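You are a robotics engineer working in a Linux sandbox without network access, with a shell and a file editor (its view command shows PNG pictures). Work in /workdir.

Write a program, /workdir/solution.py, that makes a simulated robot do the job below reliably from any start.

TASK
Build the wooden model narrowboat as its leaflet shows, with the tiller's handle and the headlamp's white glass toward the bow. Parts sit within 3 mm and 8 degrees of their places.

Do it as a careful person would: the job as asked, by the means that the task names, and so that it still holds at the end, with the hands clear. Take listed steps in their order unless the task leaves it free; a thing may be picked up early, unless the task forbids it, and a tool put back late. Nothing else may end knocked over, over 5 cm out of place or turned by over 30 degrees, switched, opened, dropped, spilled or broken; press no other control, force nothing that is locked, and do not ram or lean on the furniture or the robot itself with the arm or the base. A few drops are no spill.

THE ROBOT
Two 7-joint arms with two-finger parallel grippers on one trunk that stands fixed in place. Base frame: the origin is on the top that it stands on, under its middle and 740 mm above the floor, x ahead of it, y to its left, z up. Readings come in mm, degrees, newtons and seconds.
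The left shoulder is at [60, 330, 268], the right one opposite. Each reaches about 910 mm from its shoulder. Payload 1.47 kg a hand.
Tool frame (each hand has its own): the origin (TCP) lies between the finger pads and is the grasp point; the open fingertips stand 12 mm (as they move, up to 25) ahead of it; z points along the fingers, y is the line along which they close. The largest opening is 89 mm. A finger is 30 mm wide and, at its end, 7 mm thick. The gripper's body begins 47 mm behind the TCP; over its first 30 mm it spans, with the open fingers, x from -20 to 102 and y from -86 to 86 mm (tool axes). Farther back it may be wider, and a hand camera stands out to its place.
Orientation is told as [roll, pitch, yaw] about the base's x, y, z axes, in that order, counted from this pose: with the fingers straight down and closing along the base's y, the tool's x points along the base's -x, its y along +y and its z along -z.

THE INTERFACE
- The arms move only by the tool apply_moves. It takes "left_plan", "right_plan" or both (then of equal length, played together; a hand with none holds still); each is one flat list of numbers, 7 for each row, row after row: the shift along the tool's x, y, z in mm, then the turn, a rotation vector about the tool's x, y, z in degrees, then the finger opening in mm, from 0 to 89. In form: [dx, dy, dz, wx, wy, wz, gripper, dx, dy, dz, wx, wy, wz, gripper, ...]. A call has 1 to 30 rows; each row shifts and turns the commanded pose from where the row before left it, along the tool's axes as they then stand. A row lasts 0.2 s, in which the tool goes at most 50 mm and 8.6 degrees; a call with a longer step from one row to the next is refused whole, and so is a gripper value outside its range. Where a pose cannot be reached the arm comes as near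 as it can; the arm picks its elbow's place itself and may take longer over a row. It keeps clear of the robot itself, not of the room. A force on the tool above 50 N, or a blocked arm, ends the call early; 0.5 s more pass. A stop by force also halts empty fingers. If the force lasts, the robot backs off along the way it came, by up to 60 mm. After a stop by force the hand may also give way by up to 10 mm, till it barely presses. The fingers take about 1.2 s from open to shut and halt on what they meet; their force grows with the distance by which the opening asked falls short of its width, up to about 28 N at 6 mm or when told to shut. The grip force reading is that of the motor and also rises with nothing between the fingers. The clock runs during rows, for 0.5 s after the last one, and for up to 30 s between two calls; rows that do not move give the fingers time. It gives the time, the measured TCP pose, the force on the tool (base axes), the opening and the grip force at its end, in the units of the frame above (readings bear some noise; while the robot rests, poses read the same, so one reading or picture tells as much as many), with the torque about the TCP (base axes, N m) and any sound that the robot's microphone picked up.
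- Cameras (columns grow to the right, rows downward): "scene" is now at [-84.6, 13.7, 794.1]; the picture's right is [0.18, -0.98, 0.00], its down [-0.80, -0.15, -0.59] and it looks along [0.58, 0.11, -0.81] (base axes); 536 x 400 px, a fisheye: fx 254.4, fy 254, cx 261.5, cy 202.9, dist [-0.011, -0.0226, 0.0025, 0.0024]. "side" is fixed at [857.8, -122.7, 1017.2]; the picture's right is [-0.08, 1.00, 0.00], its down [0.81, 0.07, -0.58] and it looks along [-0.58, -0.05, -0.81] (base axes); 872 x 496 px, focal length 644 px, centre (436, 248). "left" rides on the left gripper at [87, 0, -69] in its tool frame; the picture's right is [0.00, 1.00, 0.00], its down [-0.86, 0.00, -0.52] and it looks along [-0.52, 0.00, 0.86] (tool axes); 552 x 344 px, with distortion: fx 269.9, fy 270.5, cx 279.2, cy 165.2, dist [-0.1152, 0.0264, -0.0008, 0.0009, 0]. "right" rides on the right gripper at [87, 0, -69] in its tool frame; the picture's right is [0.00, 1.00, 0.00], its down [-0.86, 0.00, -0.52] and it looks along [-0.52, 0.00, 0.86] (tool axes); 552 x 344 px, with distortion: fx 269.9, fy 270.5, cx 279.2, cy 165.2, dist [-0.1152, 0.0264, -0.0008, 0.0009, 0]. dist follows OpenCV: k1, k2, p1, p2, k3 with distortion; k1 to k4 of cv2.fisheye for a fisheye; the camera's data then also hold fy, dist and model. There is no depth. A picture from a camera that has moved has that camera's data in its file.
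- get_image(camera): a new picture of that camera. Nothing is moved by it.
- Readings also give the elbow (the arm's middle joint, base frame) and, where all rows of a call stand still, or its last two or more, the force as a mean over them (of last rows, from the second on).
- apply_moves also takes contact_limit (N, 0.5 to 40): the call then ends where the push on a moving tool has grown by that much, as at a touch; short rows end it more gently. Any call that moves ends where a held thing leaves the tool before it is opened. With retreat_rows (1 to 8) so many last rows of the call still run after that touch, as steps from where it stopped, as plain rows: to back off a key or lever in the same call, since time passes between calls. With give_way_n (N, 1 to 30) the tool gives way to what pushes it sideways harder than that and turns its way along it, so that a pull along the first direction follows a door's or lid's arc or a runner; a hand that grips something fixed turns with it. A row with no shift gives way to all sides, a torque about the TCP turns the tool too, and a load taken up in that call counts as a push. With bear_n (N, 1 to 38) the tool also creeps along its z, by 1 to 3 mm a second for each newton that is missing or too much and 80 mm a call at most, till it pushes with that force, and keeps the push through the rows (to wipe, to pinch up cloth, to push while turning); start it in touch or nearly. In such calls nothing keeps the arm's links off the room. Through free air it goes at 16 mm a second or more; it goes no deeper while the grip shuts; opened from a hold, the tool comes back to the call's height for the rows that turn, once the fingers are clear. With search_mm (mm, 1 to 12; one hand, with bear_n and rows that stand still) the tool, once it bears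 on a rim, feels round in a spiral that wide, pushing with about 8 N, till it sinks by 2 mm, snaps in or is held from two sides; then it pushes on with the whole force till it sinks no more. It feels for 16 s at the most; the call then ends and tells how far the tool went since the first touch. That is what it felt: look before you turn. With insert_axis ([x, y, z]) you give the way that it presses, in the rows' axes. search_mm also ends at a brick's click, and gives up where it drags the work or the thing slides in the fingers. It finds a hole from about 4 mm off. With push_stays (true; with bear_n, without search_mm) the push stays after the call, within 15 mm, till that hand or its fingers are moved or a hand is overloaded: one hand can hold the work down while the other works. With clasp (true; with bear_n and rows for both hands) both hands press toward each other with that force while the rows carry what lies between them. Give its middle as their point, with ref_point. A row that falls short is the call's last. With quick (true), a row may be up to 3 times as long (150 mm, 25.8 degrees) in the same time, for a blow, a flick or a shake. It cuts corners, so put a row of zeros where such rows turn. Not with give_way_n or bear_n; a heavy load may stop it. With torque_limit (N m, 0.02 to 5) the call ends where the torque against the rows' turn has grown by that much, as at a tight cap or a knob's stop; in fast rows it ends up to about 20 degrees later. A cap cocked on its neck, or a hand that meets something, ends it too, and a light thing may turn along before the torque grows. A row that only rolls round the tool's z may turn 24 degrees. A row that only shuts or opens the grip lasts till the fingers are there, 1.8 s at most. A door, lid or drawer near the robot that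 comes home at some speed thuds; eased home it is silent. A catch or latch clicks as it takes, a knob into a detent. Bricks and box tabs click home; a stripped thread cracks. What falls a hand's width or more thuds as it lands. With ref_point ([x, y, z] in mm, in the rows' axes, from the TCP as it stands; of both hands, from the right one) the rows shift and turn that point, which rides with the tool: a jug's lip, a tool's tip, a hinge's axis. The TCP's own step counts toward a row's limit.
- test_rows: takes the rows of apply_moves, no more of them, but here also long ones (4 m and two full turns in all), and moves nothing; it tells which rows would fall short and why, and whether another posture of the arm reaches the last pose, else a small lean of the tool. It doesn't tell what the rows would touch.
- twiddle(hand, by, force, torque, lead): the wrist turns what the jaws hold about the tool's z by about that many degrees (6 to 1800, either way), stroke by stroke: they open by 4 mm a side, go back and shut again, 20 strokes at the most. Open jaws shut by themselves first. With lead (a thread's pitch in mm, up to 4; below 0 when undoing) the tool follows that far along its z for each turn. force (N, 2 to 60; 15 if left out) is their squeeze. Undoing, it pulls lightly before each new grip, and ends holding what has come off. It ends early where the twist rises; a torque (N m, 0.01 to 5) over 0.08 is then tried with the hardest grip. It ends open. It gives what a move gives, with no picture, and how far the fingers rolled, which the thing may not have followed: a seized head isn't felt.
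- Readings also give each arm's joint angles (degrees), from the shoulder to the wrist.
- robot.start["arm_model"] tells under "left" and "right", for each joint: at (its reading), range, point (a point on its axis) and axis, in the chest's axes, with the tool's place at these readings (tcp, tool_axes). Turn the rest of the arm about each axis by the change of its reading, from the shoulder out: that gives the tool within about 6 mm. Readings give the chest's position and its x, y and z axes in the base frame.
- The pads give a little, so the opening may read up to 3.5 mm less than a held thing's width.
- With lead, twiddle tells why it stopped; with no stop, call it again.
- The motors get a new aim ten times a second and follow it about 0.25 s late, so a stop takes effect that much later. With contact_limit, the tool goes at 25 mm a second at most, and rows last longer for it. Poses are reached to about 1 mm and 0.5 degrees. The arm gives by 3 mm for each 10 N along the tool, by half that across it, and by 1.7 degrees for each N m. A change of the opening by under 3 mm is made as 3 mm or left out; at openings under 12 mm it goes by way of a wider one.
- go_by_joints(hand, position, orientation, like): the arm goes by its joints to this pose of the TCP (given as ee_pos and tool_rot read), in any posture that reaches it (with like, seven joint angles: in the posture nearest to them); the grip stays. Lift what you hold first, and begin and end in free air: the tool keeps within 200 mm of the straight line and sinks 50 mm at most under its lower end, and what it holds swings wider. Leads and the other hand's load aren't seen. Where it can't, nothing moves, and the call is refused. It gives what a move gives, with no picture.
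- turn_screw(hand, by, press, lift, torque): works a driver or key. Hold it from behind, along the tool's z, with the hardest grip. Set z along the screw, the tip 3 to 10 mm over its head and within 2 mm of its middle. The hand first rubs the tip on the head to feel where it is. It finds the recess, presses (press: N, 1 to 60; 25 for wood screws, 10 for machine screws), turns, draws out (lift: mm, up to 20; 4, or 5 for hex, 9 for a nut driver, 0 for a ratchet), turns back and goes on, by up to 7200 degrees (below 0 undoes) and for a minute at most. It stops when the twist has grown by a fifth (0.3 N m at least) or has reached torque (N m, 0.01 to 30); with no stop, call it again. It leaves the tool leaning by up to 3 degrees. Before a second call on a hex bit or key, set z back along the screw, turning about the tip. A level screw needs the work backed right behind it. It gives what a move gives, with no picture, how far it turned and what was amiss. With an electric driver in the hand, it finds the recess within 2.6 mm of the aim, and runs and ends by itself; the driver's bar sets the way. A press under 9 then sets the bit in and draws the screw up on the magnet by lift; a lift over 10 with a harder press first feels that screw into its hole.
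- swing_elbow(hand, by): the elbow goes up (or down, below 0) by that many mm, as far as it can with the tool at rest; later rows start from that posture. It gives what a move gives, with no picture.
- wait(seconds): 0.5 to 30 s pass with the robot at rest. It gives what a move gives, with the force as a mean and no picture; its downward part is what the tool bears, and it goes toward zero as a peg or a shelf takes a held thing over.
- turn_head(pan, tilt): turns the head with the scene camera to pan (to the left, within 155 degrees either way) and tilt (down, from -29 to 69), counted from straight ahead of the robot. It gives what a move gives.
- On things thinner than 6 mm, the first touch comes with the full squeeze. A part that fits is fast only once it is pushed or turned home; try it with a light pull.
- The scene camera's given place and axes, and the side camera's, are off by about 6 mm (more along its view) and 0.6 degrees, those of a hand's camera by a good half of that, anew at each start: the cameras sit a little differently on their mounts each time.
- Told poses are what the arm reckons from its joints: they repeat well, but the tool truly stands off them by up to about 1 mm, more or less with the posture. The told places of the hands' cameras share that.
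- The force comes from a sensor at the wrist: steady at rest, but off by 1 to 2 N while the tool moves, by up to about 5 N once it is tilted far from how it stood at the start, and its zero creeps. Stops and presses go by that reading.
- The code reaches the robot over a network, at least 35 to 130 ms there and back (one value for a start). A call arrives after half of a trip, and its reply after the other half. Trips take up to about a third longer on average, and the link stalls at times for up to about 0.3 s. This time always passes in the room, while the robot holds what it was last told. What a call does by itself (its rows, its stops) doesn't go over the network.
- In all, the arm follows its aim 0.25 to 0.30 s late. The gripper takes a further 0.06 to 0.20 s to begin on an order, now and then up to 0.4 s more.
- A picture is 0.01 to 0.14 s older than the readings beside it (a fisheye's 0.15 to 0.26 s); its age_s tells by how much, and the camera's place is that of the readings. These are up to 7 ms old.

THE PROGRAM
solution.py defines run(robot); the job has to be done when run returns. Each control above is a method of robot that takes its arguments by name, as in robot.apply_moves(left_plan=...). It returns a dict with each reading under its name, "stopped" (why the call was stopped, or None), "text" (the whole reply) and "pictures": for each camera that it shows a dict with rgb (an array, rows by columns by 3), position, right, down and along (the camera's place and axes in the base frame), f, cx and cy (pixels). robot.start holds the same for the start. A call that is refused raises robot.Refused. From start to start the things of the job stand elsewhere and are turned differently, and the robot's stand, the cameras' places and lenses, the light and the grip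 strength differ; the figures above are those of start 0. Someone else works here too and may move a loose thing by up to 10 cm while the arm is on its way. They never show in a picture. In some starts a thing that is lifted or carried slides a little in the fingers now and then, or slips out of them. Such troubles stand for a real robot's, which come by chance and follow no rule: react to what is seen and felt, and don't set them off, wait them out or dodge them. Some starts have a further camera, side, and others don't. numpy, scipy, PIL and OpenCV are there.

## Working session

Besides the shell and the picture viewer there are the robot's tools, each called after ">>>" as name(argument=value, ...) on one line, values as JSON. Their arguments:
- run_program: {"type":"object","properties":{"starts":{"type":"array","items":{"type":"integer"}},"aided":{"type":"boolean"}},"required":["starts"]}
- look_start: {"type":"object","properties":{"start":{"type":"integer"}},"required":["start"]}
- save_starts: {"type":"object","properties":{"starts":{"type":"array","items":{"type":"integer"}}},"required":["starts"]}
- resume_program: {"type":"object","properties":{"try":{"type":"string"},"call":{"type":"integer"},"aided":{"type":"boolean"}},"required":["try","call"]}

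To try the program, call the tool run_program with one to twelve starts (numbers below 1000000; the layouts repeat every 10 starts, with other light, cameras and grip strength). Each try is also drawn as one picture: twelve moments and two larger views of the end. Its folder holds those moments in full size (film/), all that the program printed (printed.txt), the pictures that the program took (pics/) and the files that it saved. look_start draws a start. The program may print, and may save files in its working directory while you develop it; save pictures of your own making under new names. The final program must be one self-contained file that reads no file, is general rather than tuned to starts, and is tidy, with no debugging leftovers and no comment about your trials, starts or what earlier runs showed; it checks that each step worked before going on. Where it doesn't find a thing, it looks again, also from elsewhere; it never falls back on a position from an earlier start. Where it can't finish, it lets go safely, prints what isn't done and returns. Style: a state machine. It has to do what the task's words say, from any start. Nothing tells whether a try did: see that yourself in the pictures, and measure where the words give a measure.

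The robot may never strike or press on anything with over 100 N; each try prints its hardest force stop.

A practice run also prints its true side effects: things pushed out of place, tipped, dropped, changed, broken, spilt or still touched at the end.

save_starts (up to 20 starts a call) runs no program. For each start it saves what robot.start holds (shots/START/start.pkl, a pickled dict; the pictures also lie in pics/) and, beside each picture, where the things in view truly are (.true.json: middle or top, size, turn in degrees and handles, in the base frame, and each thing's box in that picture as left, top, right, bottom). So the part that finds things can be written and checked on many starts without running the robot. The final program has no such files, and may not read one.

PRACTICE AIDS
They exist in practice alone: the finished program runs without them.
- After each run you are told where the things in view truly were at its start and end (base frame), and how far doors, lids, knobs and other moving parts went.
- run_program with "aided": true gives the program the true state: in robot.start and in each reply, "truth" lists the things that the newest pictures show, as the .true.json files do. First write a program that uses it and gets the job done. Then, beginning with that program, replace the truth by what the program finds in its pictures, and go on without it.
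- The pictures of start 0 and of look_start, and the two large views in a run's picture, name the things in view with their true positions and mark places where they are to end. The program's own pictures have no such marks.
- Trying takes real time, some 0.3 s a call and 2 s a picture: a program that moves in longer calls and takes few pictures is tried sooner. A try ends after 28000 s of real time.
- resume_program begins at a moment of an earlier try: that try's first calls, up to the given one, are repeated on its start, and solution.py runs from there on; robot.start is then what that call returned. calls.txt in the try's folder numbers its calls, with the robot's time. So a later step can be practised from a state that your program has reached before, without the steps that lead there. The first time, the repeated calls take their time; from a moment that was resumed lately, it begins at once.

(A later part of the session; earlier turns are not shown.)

```bash
cd /workdir && cat src/e_motion.py
```

```text
# ---------------------------------------------------------------- motion

FAR = 60.0  # clearances beyond this are not told apart
CRUISE = 62.0  # the height that clears a loose part wherever it lies
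LONGEST_LEG = np.array([50, 50, 60, 60, 90, 70, 200])  # for each joint, in one move by the joints
GIVE = np.array([0.15, 0.15, 0.3])  # how far a newton pushes the tool along its axes
PARK_JOINTS = np.array([-168.0, 12, 0, 40, 0, 128, 0])  # leans an idle arm back, away from the table


class Trouble(Exception):
    """A step did not work out."""


def clearance(solids, points, limit=FAR, table=0.0):
    """Each point's distance from the table and the solids, up to `limit`."""
    spots = points.reshape(-1, 3)
    least = np.minimum(spots[:, 2] - table, limit)
    low, high = spots.min(0) - limit, spots.max(0) + limit
    for solid in solids:
        if (solid.most > low).all() and (solid.least < high).all():
            near = np.flatnonzero(((spots > solid.least - limit) & (spots < solid.most + limit)).all(1))
            from_ball = np.linalg.norm(spots[near] - solid.centre, axis=1) - solid.radius
            least[near] = np.minimum(least[near], np.maximum(solid.clearance(spots[near]), from_ball))
    return least.reshape(points.shape[:-1])


def ball_gaps(a, radii_a, b, radii_b):
    """For each row, the least gap between balls a and balls b."""
    squares = (a * a).sum(-1)[:, :, None] + (b * b).sum(-1)[:, None] - 2 * a @ b.transpose(0, 2, 1)
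    return (np.sqrt(np.maximum(squares, 0)) - np.reshape(radii_a, (-1, 1)) - radii_b).min((1, 2))


def tool_pose(position, roll_pitch_yaw):
    return frame(position, Rotation.from_euler("xyz", roll_pitch_yaw, degrees=True).as_matrix() @ FINGERS_DOWN)


def raised(pose, height):
    return frame(Z * height) @ pose


def between(a, b, share):
    return frame(a[:3, 3] + share * (b[:3, 3] - a[:3, 3]),
                 (a @ turn(share * rotvec_of(inverse(a) @ b)))[:3, :3])


class Arm:
    """One arm: its readings, its straight moves, and its planned moves through the room."""

    def __init__(self, robot, hand, readings):
        self.robot, self.hand, self.readings = robot, hand, readings
        self.chain = Chain(robot.start, hand)
        self.mate = None
        self.side = 1 if hand == "left" else -1
        self.park_pose = self.chain.forward(PARK_JOINTS)[0][0]
        self.column = np.array([(*self.chain.points[0, :2], height) for height in range(10, 211, 50)])
        self.taken_as_parked = False
        self.aim = self.pose
        self.grip = WIDEST
        self.load = ()
        self.random = np.random.default_rng(1)

    def reading(self, name):
        return np.array(self.readings[f"{self.hand}_{name}"], float)

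    @property
    def pose(self):
        return tool_pose(self.reading("ee_pos"), self.reading("tool_rot"))

    @property
    def joints(self):
        return self.reading("joint angles")

    @property
    def opening(self):
        return float(self.reading("opening"))

    @property
    def force(self):
        return self.reading("contact_force")

    @property
    def outline(self):
        return hand_outline(self.opening, self.load)

    def bulk(self):
        """Balls that fill the arm and its hand as they stand."""
        tools, centres = self.chain.balls(PARK_JOINTS if self.taken_as_parked else self.joints)
        hand = carry(tools[0], [(0, 45, -65), (0, -45, -65), (0, 35, -10), (0, -35, -10), (0, 0, -115), (85, 0, -80)])
        return np.vstack([centres[0], hand, self.column]), np.r_[Chain.RADII, 45, 45, 36, 36, 55, 30, [50] * 5]

    # -- what is possible

    def link_room(self, joints, solids, outline):
        """For rows of joint angles, the links' room from the things, and the arm's room from the robot."""
        tools, balls = self.chain.balls(joints)
        hand = outline @ tools[:, :3, :3].transpose(0, 2, 1) + tools[:, None, :3, 3]
        radii, upper, fore, wrist = Chain.RADII, Chain.UPPER_ARM, Chain.FOREARM, Chain.WRIST
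        outer = slice(fore.start, None)
        mate, mate_radii = self.mate.bulk()
        gaps = [(clearance(solids + TRUNK, balls[:, outer], FAR + 50) - radii[outer]).min(1),
                clearance(TRUNK, hand, table=-np.inf).min(1),
                ball_gaps(balls, radii, mate[None], mate_radii) - 26,
                ball_gaps(hand, 0, mate[None], mate_radii) - 22,
                ball_gaps(balls[:, wrist], radii[wrist], balls[:, upper], radii[upper]) - 23,
                ball_gaps(hand, 0, balls[:, :wrist.start], radii[:wrist.start]) - 22,
                ball_gaps(balls[:, wrist], radii[wrist], self.column[None], 50) - 18,
                ball_gaps(hand, 0, self.column[None], 50) - 24]
        return np.min(gaps, axis=0)

    def margins(self, joints, solids, outline):
        """For rows of joint angles: the links' room, the room round the hand and its load, and their height."""
        tools = self.chain.forward(joints)[0]
        points = outline @ tools[:, :3, :3].transpose(0, 2, 1) + tools[:, None, :3, 3]
        return np.c_[self.link_room(joints, solids, outline), clearance(solids, points).min(1), points[..., 2].min(1)]

    def strains(self, tools):
        """A quick guess of how awkward each of some tool poses is."""
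        x, y = (tools[:, :2, 3] - self.column[0, :2]).T
        seeds = np.tile([0.0, 0, 0, 110, 0, 70, 0], (len(tools), 1))
        seeds[:, 0] = self.chain.mirror * np.degrees(np.arctan2(y, x))
        joints, good = self.chain.solve(tools, seeds, np.zeros(len(tools)), 18)
        room = self.link_room(joints, [], hand_outline(40))
        return self.chain.awkwardness(joints) + 100 * ~good + 2 * np.clip(15 - room, 0, 60)

    def postures(self, poses, solids, opening=None):
        """Good postures at the first of some poses from which the others are reached too, best first."""
        near, outline = self.joints, self.outline if opening is None else hand_outline(opening)
        seeds = np.vstack([near, self.chain.seeds])
        for elbows in (np.zeros(len(seeds)), np.resize([50.0, -50.0, 25.0, -25.0], len(seeds))):
            first, good = self.chain.solve(poses[0], seeds, elbows)
            first = first[good]
            first = first[np.unique(np.round(first / 6), axis=0, return_index=True)[1]]
            joints, cost = first, 0.05 * abs(first - near).sum(1)
            for pose in poses:
                if not len(first):
                    break
                joints, good = self.chain.solve(pose, joints, rounds=6)
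                room = self.link_room(joints, solids, outline)
                good &= room > 5
                cost = cost + (self.chain.awkwardness(joints) + 4 * np.clip(22 - room, 0, None)) / len(poses)
                first, joints, cost = first[good], joints[good], cost[good]
            if len(first):
                return sorted(zip(cost, first), key=lambda pair: pair[0])
        return []

    def can_slide(self, goal, solids):
        """Whether the straight way to a pose is within reach and clear."""
        poses = np.array([between(self.pose, goal, share) for share in (0.33, 0.66, 1)])
        joints, good = self.chain.solve(poses, np.tile(self.joints, (3, 1)), rounds=8)
        need = np.minimum((4, 12, 12), self.margins(self.joints, solids, self.outline) - 1)
        return good.all() and (self.margins(joints, solids, self.outline) > need).all()

    # -- moves

    def _call(self, control, **arguments):
        reply = control(**arguments)
        self.readings.update(reply)
        return reply["stopped"]

    def rows_to(self, goal, pace):
        shift, rotvec = goal[:3, 3] - self.aim[:3, 3], rotvec_of(inverse(self.aim) @ goal)
        count = int(min(30, max(np.linalg.norm(shift) / pace, np.linalg.norm(rotvec) / 6) + 1))
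        return [[*(between(self.aim, goal, k / count)[:3, :3].T @ shift / count), *(rotvec / count), self.grip]
                for k in range(count)]

    def play(self, rows, **options):
        plan = [float(number) for row in rows for number in row]
        return self._call(self.robot.apply_moves, **{f"{self.hand}_plan": plan}, **options)

    def slide(self, goal, pace=25.0, **options):
        """Goes straight to a pose. Returns why it stopped short, or None."""
        stopped = self.play(self.rows_to(goal, pace), **options)
        miss, twist = gap_between(goal, self.pose)
        self.aim = self.pose if stopped or miss > 2 or twist > 2 else goal
        return stopped or ("fell short" if miss > 7 or twist > 4 else None)

    def settle(self, goal):
        """Works off most of what is left between the measured pose and `goal`."""
        miss, twist = gap_between(goal, self.pose, (0, 0, 25))
        if miss > 0.5 or twist > 0.4:
            self.aim = between(goal, self.pose, 0.7)
            self.slide(goal)

    def relax(self, free):
        """Takes back a push that is left over; `free` is what the force reads with no push."""
        axes, push = self.pose[:3, :3], self.force - free
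        self.aim = frame(-axes @ (push @ axes * GIVE)) @ self.pose
        if np.linalg.norm(push) > 3:
            self.slide(self.pose)

    def rest(self, seconds=0.5):
        self._call(self.robot.wait, seconds=seconds)

        self.grip = float(np.clip(opening, 0, WIDEST))
        self.play([[0, 0, 0, 0, 0, 0, self.grip]])

    def _leg(self, goal, posture):
        angles = Rotation.from_matrix(goal[:3, :3] @ FINGERS_DOWN).as_euler("xyz", degrees=True)
        stopped = self._call(self.robot.go_by_joints, hand=self.hand, position=goal[:3, 3].tolist(),
                             orientation=angles.tolist(), like=posture.tolist())
        self.aim = self.pose if stopped else goal
        if stopped:
            raise Trouble(f"the {self.hand} arm was stopped on its way: {stopped}")

    def travel(self, goal, posture, solids):
        """Goes by the joints to `goal`, in about that posture. Returns whether there was a way."""
        posture = self.chain.solve(goal, posture, rounds=8)[0][0]
        for wariness in (0, 12):
            route = Router(self, self.joints, posture, solids, self.outline, wariness).route()
            if route is None:
                LOG("no route", self.hand, self.joints, posture, self.margins(np.array([self.joints, posture]), solids, self.outline))
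                return False
            with contextlib.suppress(self.robot.Refused):
                for end in route:
                    count = int((abs(end - self.joints) / LONGEST_LEG).max() * (1 + wariness / 12)) + 1
                    for step in np.linspace(self.joints, end, count + 1)[1:]:
                        self._leg(goal if np.allclose(step, posture) else self.chain.forward(step)[0][0], step)
                return gap_between(goal, self.pose)[0] < 5
        return False

    def go(self, goal, solids):
        """Goes to a pose in the free, in any good posture."""
        return any(self.travel(goal, posture, solids) for _, posture in self.postures([goal], solids)[:3])


class Router:
    """Finds postures that lead an arm clear of everything to a goal, by growing a tree of ways from each end."""

    SWEEP = np.array([1, 1, 0.7, 0.8, 0.5, 0.5, 0.3])  # how much each joint moves the hand
    SPREAD = np.array([25, 20, 15, 20, 30, 20, 40])

    def __init__(self, arm, start, goal, solids, outline, wariness=0):
        self.arm, self.ends = arm, np.array([start, goal])
        self.margins = functools.partial(arm.margins, solids=solids, outline=outline)
        self.at_ends = self.margins(self.ends)
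        self.wanted = np.array([14.0 + wariness, 22, CRUISE])

    def advance(self, a, b):
        """The free postures on the straight way from a toward b, and whether they reach it."""
        steps = np.linspace(a, b, int((abs(b - a) * self.SWEEP).sum() / 3) + 2)
        away = abs(steps[:, None] - self.ends).max(2, keepdims=True)
        need = np.minimum((self.at_ends - 1.5 + away * (0.25, 0.4, 0.8)).min(1), self.wanted)
        for first in range(0, len(steps), 12):
            blocked = (self.margins(steps[first:first + 12]) < need[first:first + 12]).any(1)
            if blocked.any():
                return steps[:first + blocked.argmax()], False
        return steps, True

    def free(self, a, b):
        return self.advance(a, b)[1]

    def grow(self, tree, target):
        """Extends a tree toward a posture. Returns the new way, or None, and whether it gets there."""
        way = min(tree, key=lambda way: (abs(way[-1] - target) * self.SWEEP).sum())
        steps, reached = self.advance(way[-1], target)
        if not reached and len(steps) < 4:
            return None, False
        tree.append(way + [steps[-1 if reached else -2]])
        return tree[-1], reached

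    def shortened(self, way):
        kept, at = [], 0
        while at < len(way) - 1:
            at = next(k for k in range(len(way) - 1, at, -1) if k == at + 1 or self.free(way[at], way[k]))
            kept.append(way[at])
        return kept

    def route(self):
        """The postures to pass through, the goal last; or None."""
        chain, random, (start, goal) = self.arm.chain, self.arm.random, self.ends
        if self.free(start, goal):
            return [goal]
        trees, tools = ([[start]], [[goal]]), chain.forward(self.ends)[0]
        for height in (40, 80, 130, 200):
            for tree, posture, good in zip(trees, *chain.solve(raised(tools, height), self.ends, rounds=10)):
                if good and self.free(tree[-1][-1], posture):
                    tree.append(tree[-1] + [posture])
            if self.free(trees[0][-1][-1], trees[1][-1][-1]):
                return self.shortened(trees[0][-1] + trees[1][-1][::-1])
        for attempt in range(600):
            side = attempt % 2
            via = start + (goal - start) * random.random() + random.normal(0, self.SPREAD * min(1 + attempt / 80, 3))
            via = np.clip(via, chain.limits[:, 0] + 8, chain.limits[:, 1] - 8)
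            if chain.forward(via)[0][0, 2, 3] < tools[:, 2, 3].max() + 120 + 2 * attempt:
                way = self.grow(trees[side], via)[0]
                rest, joined = self.grow(trees[1 - side], way[-1]) if way else (None, False)
                if joined:
                    return self.shortened((way + rest[-2::-1])[::1 - 2 * side])
        return None


def camera_pose(target, distance, bearing, elevation):
    """The tool pose from which its camera looks down at `target`, seen just clear of the fingers."""
    tool = turn(Z * bearing) @ tool_pose((0, 0, 0), (0, elevation - 53.0, 0))
    sight = carry(turn(Z * bearing) @ turn(Y * elevation), X)
    return frame(target - distance * sight - carry(tool, CAMERA_PLACE)) @ tool
```

```bash
cd /workdir && cat src/a_geometry.py src/b_kit.py
```

```text
"""Builds the wooden model narrowboat with two arms and their hand cameras.

Lengths are in mm, angles in degrees, poses are 4x4 matrices in the base frame.
"""
import collections
import contextlib
import dataclasses
import enum
import functools
import itertools

import cv2
import numpy as np
from scipy.linalg import block_diag
from scipy.spatial import ConvexHull
from scipy.spatial.transform import Rotation

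# ---------------------------------------------------------------- geometry

X, Y, Z = np.eye(3)
FINGERS_DOWN = np.diag([-1.0, 1.0, -1.0])


def unit(v):
    v = np.asarray(v, float)
    return v / (np.linalg.norm(v, axis=-1, keepdims=True) + 1e-12)


def frame(position=(0, 0, 0), rotation=None):
    pose = np.eye(4)
    pose[:3, 3] = position
    if rotation is not None:
        pose[:3, :3] = rotation
    return pose


def turn(rotvec):
    return frame(rotation=Rotation.from_rotvec(rotvec, degrees=True).as_matrix())


def flat(x, y, yaw, z=0.0):
    return frame((x, y, z)) @ turn(Z * yaw)


def inverse(pose):
    return frame(-pose[:3, :3].T @ pose[:3, 3], pose[:3, :3].T)


def carry(pose, points):
    return np.asarray(points, float) @ pose[:3, :3].T + pose[:3, 3]


def nudge(pose, step, pivot=(0, 0, 0)):
    """The pose shifted by step[:3] and turned by step[3:] about its point `pivot` (outer axes)."""
    centre = carry(pose, pivot)
    return frame(centre + step[:3]) @ turn(step[3:]) @ frame(-centre) @ pose


def rotvec_of(pose):
    return Rotation.from_matrix(pose[:3, :3]).as_rotvec(degrees=True)


def angle_between(a, b):
    return np.degrees(np.arccos(np.clip((unit(a) * unit(b)).sum(-1), -1, 1)))


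def swing(a, b):
    """The least turn that takes direction a to direction b."""
    axis = np.cross(unit(a), unit(b))
    if np.linalg.norm(axis) < 1e-9:
        axis = np.cross(a, X if abs(unit(a)[0]) < 0.9 else Y)
    return turn(unit(axis) * angle_between(a, b))


def gap_between(a, b, point=(0, 0, 0)):
    """How far two poses differ: distance of `point`, and angle."""
    return (np.linalg.norm(carry(a, point) - carry(b, point)),
            np.linalg.norm(rotvec_of(inverse(a) @ b)))


def yaw_of(pose):
    return np.degrees(np.arctan2(pose[1, 0], pose[0, 0]))


class Solid:
    """A convex body between two outlines that have equally many corners."""

    def __init__(self, low, high, paint):
        self.low, self.high, self.paint = np.array(low, float), np.array(high, float), paint
        low, high = self.low, self.high
        self.corners = np.vstack([low, high])
        self.centre, self.least, self.most = self.corners.mean(0), self.corners.min(0), self.corners.max(0)
        self.radius = float(np.linalg.norm(self.corners - self.centre, axis=1).max())
        low2, high2 = np.roll(low, -1, 0), np.roll(high, -1, 0)
        caps = [np.cross(a, b).sum(0) for a, b in ((low, low2), (high, high2))]
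        normals = unit(np.vstack([np.cross(high2 - low, high - low2), caps]))
        anchors = np.vstack([low, low[0], high[0]])
        self.normals = normals * np.sign(((anchors - self.centre) * normals).sum(1))[:, None]
        self.offsets = (self.normals * anchors).sum(1)

    def moved(self, pose):
        return Solid(carry(pose, self.low), carry(pose, self.high), self.paint)

    def clearance(self, points):
        """A lower bound of the points' distances from the body; below 0 inside it."""
        return (points @ self.normals.T - self.offsets).max(-1)

    def edges(self):
        """Each edge's two ends and two faces."""
        n = len(self.low)
        for i in range(n):
            yield self.low[i], self.low[(i + 1) % n], i, n
            yield self.high[i], self.high[(i + 1) % n], i, n + 1
            yield self.low[i], self.high[i], i, (i - 1) % n

    def triangles(self):
        """Each triangle of the surface and its face."""
        n, low, high = len(self.low), self.low, self.high
        for i in range(n):
            j = (i + 1) % n
            yield (low[i], low[j], high[j]), i
            yield (low[i], high[j], high[i]), i
            yield (low[i], low[j], low.mean(0)), n
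            yield (high[i], high[j], high.mean(0)), n + 1


def prism(outline, bottom, top, paint):
    return Solid([(x, y, bottom) for x, y in outline], [(x, y, top) for x, y in outline], paint)


def box(xs, ys, zs, paint):
    (a, b), (c, d) = xs, ys
    return prism([(a, c), (b, c), (b, d), (a, d)], *zs, paint)


def block(length, width, bottom, top, paint, x=0.0):
    return box((x - length / 2, x + length / 2), (-width / 2, width / 2), (bottom, top), paint)


def lathe(profile, paint, x=0.0, sides=20):
    """The solids of a turned piece; its profile lists (radius, height)."""
    a = np.arange(sides) * 2 * np.pi / sides
    rings = [np.c_[x + r * np.cos(a), r * np.sin(a), np.full(sides, z)] for r, z in profile]
    return [Solid(low, high, paint) for low, high in zip(rings, rings[1:]) if high[0, 2] > low[0, 2]]


def rod(radius, bottom, top, paint, x=0.0, sides=20):
    return lathe([(radius, bottom), (radius, top)], paint, x, sides)


def mirrored(half):
    return list(half) + [(x, -y) for x, y in reversed(half)]


def moved(solids, pose):
    return [solid.moved(pose) for solid in solids]


def cast(solids, origin, rays):
    """Depth, paint (-1 for a miss) and normal of what each unit ray meets first."""
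    depth = np.full(len(rays), np.inf)
    paint = np.full(len(rays), -1)
    normal = np.zeros((len(rays), 3))
    for solid in solids:
        to_centre = solid.centre - origin
        near = np.flatnonzero(to_centre @ to_centre - (rays @ to_centre) ** 2 < solid.radius ** 2)
        if not len(near):
            continue
        slope = rays[near] @ solid.normals.T
        reach = (solid.offsets - solid.normals @ origin) / np.where(slope == 0, 1e-12, slope)
        entries = np.where(slope < 0, reach, -np.inf)
        entry = entries.max(1)
        hit = (entry < np.where(slope >= 0, reach, np.inf).min(1)) & (entry > 0) & (entry < depth[near])
        depth[near[hit]], paint[near[hit]] = entry[hit], solid.paint
        normal[near[hit]] = solid.normals[entries[hit].argmax(1)]
    return depth, paint, normal


class Shape:
    """Solids in a thing's own frame, with points spread over their edges and their surface."""

    def __init__(self, solids, step=1.5, samples=400):
        self.solids = solids
        self.corners = np.vstack([solid.corners for solid in solids])
        self.corners = self.corners[ConvexHull(self.corners).vertices]
        self.centre = (self.corners.min(0) + self.corners.max(0)) / 2
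        self.radius = float(np.linalg.norm(self.corners - self.centre, axis=1).max())
        self._spread_on_edges(step)
        self._spread_on_surface(samples)

    def _spread_on_edges(self, step):
        rows = []
        for solid in self.solids:
            for a, b, one, other in solid.edges():
                length = np.linalg.norm(b - a)
                if length > 0.8:
                    count = max(1, round(length / step), min(3, round(length / 1.5)))
                    rest = np.r_[(b - a) / length, solid.normals[one], solid.normals[other]]
                    rows += [np.r_[a + (b - a) * (k + 0.5) / count, rest] for k in range(count)]
        rows = np.array(rows)
        rows = rows[self.clearance(rows[:, :3]) > -0.05]
        self.edge, self.tangent, self.face_a, self.face_b = np.hsplit(rows, 4)

    def _spread_on_surface(self, samples):
        faces = [(corners, solid.normals[face], solid.paint)
                 for solid in self.solids for corners, face in solid.triangles()]
        corners, normals, paints = (np.array(column) for column in zip(*faces))
        areas = np.linalg.norm(np.cross(corners[:, 1] - corners[:, 0], corners[:, 2] - corners[:, 0]), axis=1) / 2
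        chosen = np.searchsorted(np.cumsum(areas), (np.arange(samples) + 0.5) / samples * areas.sum())
        shares = np.random.default_rng(0).dirichlet([1, 1, 1], samples)
        points = (corners[chosen] * shares[:, :, None]).sum(1)
        bare = self.clearance(points + 0.01 * normals[chosen]) > 0
        self.skin, self.skin_normal, self.skin_paint = points[bare], normals[chosen][bare], paints[chosen][bare]
        self.skin_area = areas.sum() / samples

    def clearance(self, points):
        return np.min([solid.clearance(points) for solid in self.solids], axis=0)


# ---------------------------------------------------------------- the kit

RED, GREEN, BLUE, ORANGE, YELLOW, BRASS, BLACK, CREAM, GREY, WALNUT, PINE, WHITE, TABLE = range(13)
INK = 0.03  # thickness given to painted marks and to the mouths of holes
DECK, CABIN_HEIGHT, ROOF_THICKNESS = 42.0, 34.0, 9.0
BOARD_HEIGHT, REST_HEIGHT = 16.0, 12.0
DECK_OUTLINE = mirrored([(-190, 12), (-183, 25), (-165, 34), (110, 34), (140, 29), (170, 17), (192, 2)])
SIDEWAYS = frame(rotation=[[0, 0, 1], [1, 0, 0], [0, 1, 0]])  # stands a drawing up, facing along x


def dowel(bottom, top, x=0.0, paint=PINE):
    return rod(2.9, bottom, top, paint, x, sides=12)


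def hull_solids():
    strake = np.add(DECK_OUTLINE, np.sign(DECK_OUTLINE))
    solids = [prism(DECK_OUTLINE, 12.4, 30, BLACK), prism(strake, 29.4, 31.3, CREAM),
              prism(DECK_OUTLINE, 30, DECK, GREY), block(6.4, 24.6, DECK, DECK + INK, BLACK, 125)]
    solids += [block(6.4, 6.4, DECK, DECK + INK, BLACK, x) for x in (-172, 163)]
    for x in (-129, -81, -58, -30, -7, 90):
        solids += dowel(DECK, DECK + 8.5, x)
    return solids


def plinth_solids():
    layers = [block(420 - 2 * inset, 100 - 2 * inset, z, z + 1, WALNUT).low
              for inset, z in ((2.6, 0), (0, 2.6), (0, 9.8), (2.6, 12.4))]
    return [Solid(low, high, WALNUT) for low, high in zip(layers, layers[1:])]


def cabin_solids(length, paint, peg):
    solids = [block(length, 56, 0, CABIN_HEIGHT, paint)]
    for end in (-1, 1):
        solids += rod(3.4, -INK, 0, BLACK, end * (length / 2 - 11), sides=12)
    return solids + (dowel(CABIN_HEIGHT, CABIN_HEIGHT + 8) if peg else [])


def roof_solids():
    top = ROOF_THICKNESS
    solids = [block(245, 58, 0, top, CREAM)] + rod(8, top, top + 8, PINE, 27.5)
    solids += [box((-118.5, 118.5), (side * 24.5, side * 28.7), (top, top + 2), RED) for side in (-1, 1)]
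    for x in (-107.5, -85.5, -55.5, -15.5, 61, 101.5):
        solids += rod(3.2, -INK, top + INK, BLACK, x, sides=12)
    return solids


def striped(heights, paints, piece):
    return [solid for low, high, paint in zip(heights, heights[1:], itertools.cycle(paints))
            for solid in piece(low, high, paint)]


def chimney_solids():
    return dowel(-7.5, 0) + striped([0, 20, 23.3, 26.2, 29.5, 32.4, 35.7, 36.4], [BLACK, BRASS],
                                    lambda low, high, paint: rod(6.8, low, high, paint))


def can_solids():
    def belt(low, high, paint):
        return lathe([(10.5 - low / 36, low), (10.5 - high / 36, high)], paint)

    return (dowel(-7.5, 0) + striped([0, 2, 4.4, 14.6, 17, 18], [YELLOW, RED], belt)
            + lathe([(10, 18), (7.2, 21.5), (6.7, 24.4), (2, 26)], YELLOW))


def vent_solids():
    return dowel(-7.5, 0, paint=BRASS) + lathe(
        [(7, 0), (7, 5), (10, 5), (10, 11), (7.7, 13.4), (4.2, 15)], BRASS)


def ring_solids():
    angles = np.linspace(0, 2 * np.pi, 21)
    return [prism([(r * np.cos(t), r * np.sin(t)) for r, t in ((8.7, a), (16.5, a), (16.5, b), (8.7, b))],
                  0, 9, ORANGE) for a, b in zip(angles, angles[1:])]


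def tiller_solids():
    post = striped([0, 10.2, 15, 24.1, 28.9, 49.3], [RED, CREAM],
                   lambda low, high, paint: [block(12, 12, low, high, paint)])
    handle = moved(rod(2.9, 0, 27.6, CREAM, sides=12), frame((0, 0, 40.6)) @ turn(Y * 82))
    return [block(6, 6, -9, 0, PINE)] + post + handle


def lamp_solids():
    drum = lathe([(5.2, -7.8), (7.9, -4.2), (7.9, 7)], BRASS) + lathe([(6.8, 7), (3, 8.9)], WHITE)
    return [block(6, 6, -9, 0, BRASS), block(10.8, 10.8, 0, 11, BRASS)] + moved(drum, frame((0, 0, 19)) @ SIDEWAYS)


def bow_board_solids():
    def diamond(size, depth, paint):
        return prism([(size, 18), (0, 18 + size), (-size, 18), (0, 18 - size)], -depth, depth, paint)

    plate = prism([(25.7, 0), (25.7, 10), (6, 40), (-6, 40), (-25.7, 10), (-25.7, 0)], -4, 4, BLUE)
    return [block(6, 24, -9, 0, PINE)] + moved(
        [plate, diamond(13.3, 4 + INK, CREAM), diamond(6.1, 4 + 2 * INK, RED)], SIDEWAYS)


def peg_board_solids():
    top = BOARD_HEIGHT
    solids = [block(210, 140, 0, top, WALNUT)]
    for x in (-78, -26, 26, 78):
        solids += moved(rod(4, top, top + INK, BLACK, x, sides=12), frame(35 * Y))
    return solids + moved([block(8, 8, top, top + INK, BLACK, x) for x in (-26, 26)], frame(-35 * Y))


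def leaflet_solids(height=258):
    foot = [(0, -210, 4), (2, -210, 4), (2, 210, 4), (0, 210, 4)]
    return [Solid(foot, np.add(foot, (0.575 * height, 0, height)), WHITE)]


@dataclasses.dataclass
class Pinch:
    """Two faces by which a part can be held: the axis across them, their distance, and the patch they share."""
    axis: np.ndarray
    width: float
    least: tuple
    most: tuple
    flaw: float = 0.0
    rough: bool = False  # whether the part may turn as the fingers shut


@dataclasses.dataclass(eq=False)
class Kind:
    """A kind of thing: its shape, the paints that give it away, and how it can lie and be held."""
    name: str
    shape: Shape
    keys: tuple
    downs: tuple = ()  # directions in its own frame that may point at the table, besides -z
    folds: int = 1  # in how many turns about its z it is the same
    pinches: tuple = ()
    perch: float = 0.0  # the height of its origin when it sits on its holder
    count: int = 1
    tippy: bool = False  # whether it would topple if it were stood upright on the table
    sought: Shape = None  # what is matched in a rough search, if not its shape

    def __post_init__(self):
        self.sought = self.sought or self.shape
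        self.rests = [self.grounded(swing(down, -Z)) for down in (-Z, *self.downs)]
        self.stands = self.rests[self.tippy:]
        self.turns = [turn(Z * 360 * k / self.folds) for k in range(self.folds)]
        self.small = self.shape.radius < 38

    def grounded(self, pose, level=0.0):
        return frame(Z * (level - carry(pose, self.shape.corners)[:, 2].min())) @ pose


def leaning(*angles):
    return tuple(carry(turn(X * angle), -Z) for angle in angles)


def cabin(name, length, paint, peg):
    top = CABIN_HEIGHT
    pinches = (Pinch(Y, 56, (-16, 0, 4), (16, 0, top)), Pinch(Z, top, (-24, -28, top / 2), (24, 28, top / 2), 9))
    if length < 75:
        pinches += (Pinch(X, length, (0, -16, 4), (0, 16, top), 4),)
    return Kind(name, Shape(cabin_solids(length, paint, peg), 2.5), (paint,),
                (X, Y, unit((0, 0.28, 1)) if peg else Z), 2, pinches)


ROUND = 24
QUARTERS = [turn(Z * angle) for angle in (0, 90, 180, 270)]
HULL = Kind("hull", Shape(plinth_solids() + hull_solids(), 4, 2400), (GREY,))
PEG_BOARD = Kind("peg board", Shape(peg_board_solids(), 4), (WALNUT,),
                 sought=Shape(peg_board_solids() + [block(270, 200, 0, INK, TABLE)], 50, 900))
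LEAFLET = Kind("leaflet", Shape(leaflet_solids(), 6), (WHITE,),
               sought=Shape(leaflet_solids(70) + [box((-24, -2), (-235, 235), (0, INK), TABLE)], 50, 600))
RED_CABIN, BLUE_CABIN = cabin("red cabin", 70, RED, True), cabin("blue cabin", 50, BLUE, False)
GREEN_CABIN = cabin("green cabin", 119, GREEN, True)
ROOF = Kind("roof", Shape(roof_solids(), 3), (CREAM,), leaning(90, 168), 1,
            (Pinch(Y, 58, (-16, 0, 0), (16, 0, ROOF_THICKNESS)),), REST_HEIGHT)
CHIMNEY = Kind("chimney", Shape(chimney_solids()), (BLACK, BRASS), leaning(90, 180), ROUND,
               (Pinch(Y, 13.6, (0, 0, 0), (0, 0, 36)),))
CAN = Kind("water can", Shape(can_solids()), (YELLOW,), leaning(91.6, 150), ROUND,
           (Pinch(Y, 20.6, (0, 0, 0), (0, 0, 18)),))
VENT = Kind("vent", Shape(vent_solids()), (BRASS,), leaning(60, 90, 180), ROUND,
            (Pinch(Y, 20, (0, 0, 5), (0, 0, 11)),), count=2)
RING = Kind("life ring", Shape(ring_solids()), (ORANGE,), leaning(25, 50, 90), ROUND,
            (Pinch(Y, 33, (0, 0, 0), (0, 0, 9)),))
TILLER = Kind("tiller", Shape(tiller_solids()), (RED,), (Y, -Y, -X), 1,
              (Pinch(X, 12, (0, -6, 0), (0, 6, 25)), Pinch(Y, 12, (-6, 0, 20), (6, 0, 49))), tippy=True)
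LAMP = Kind("headlamp", Shape(lamp_solids()), (BRASS,), tuple(unit(np.array([X, -X, Y, -Y]) - 0.18 * Z)), 1,
            (Pinch(Y, 15.8, (-4.2, 0, 17), (7, 0, 21)), Pinch(X, 16.7, (0, -2.5, 16.5), (0, 2.5, 21.5), 3)))
BOW_BOARD = Kind("bow board", Shape(bow_board_solids()), (BLUE,), (X,), 2,
                 (Pinch(Y, 51.4, (-4, 0, 0), (4, 0, 10)), Pinch(X, 8, (0, -12, 0), (0, 12, 30), 4)), BOARD_HEIGHT,
                 tippy=True)
FIXTURES = (HULL, PEG_BOARD, LEAFLET)

ROOF_LEVEL = DECK + CABIN_HEIGHT
ROOF_TOP = ROOF_LEVEL + ROOF_THICKNESS
# The leaflet's order, and each part's seat: along the hull toward the bow, and above the table.
STEPS = ((RED_CABIN, -105, DECK), (BLUE_CABIN, -44, DECK), (GREEN_CABIN, 41.5, DECK), (ROOF, -19.5, ROOF_LEVEL),
         (CHIMNEY, -127, ROOF_TOP), (CAN, -75, ROOF_TOP), (RING, 8, ROOF_TOP), (VENT, -35, ROOF_TOP),
         (VENT, 82, ROOF_TOP), (TILLER, -172, DECK), (LAMP, 163, DECK), (BOW_BOARD, 125, DECK))
PARTS = tuple(dict.fromkeys(kind for kind, _, _ in STEPS))


def seated_solids(steps):
    """The solids of some steps' parts, in the hull's frame."""
    return [solid for kind, x, z in (STEPS[step] for step in steps)
            for solid in moved(kind.shape.solids, frame((x, 0, z)))]
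```

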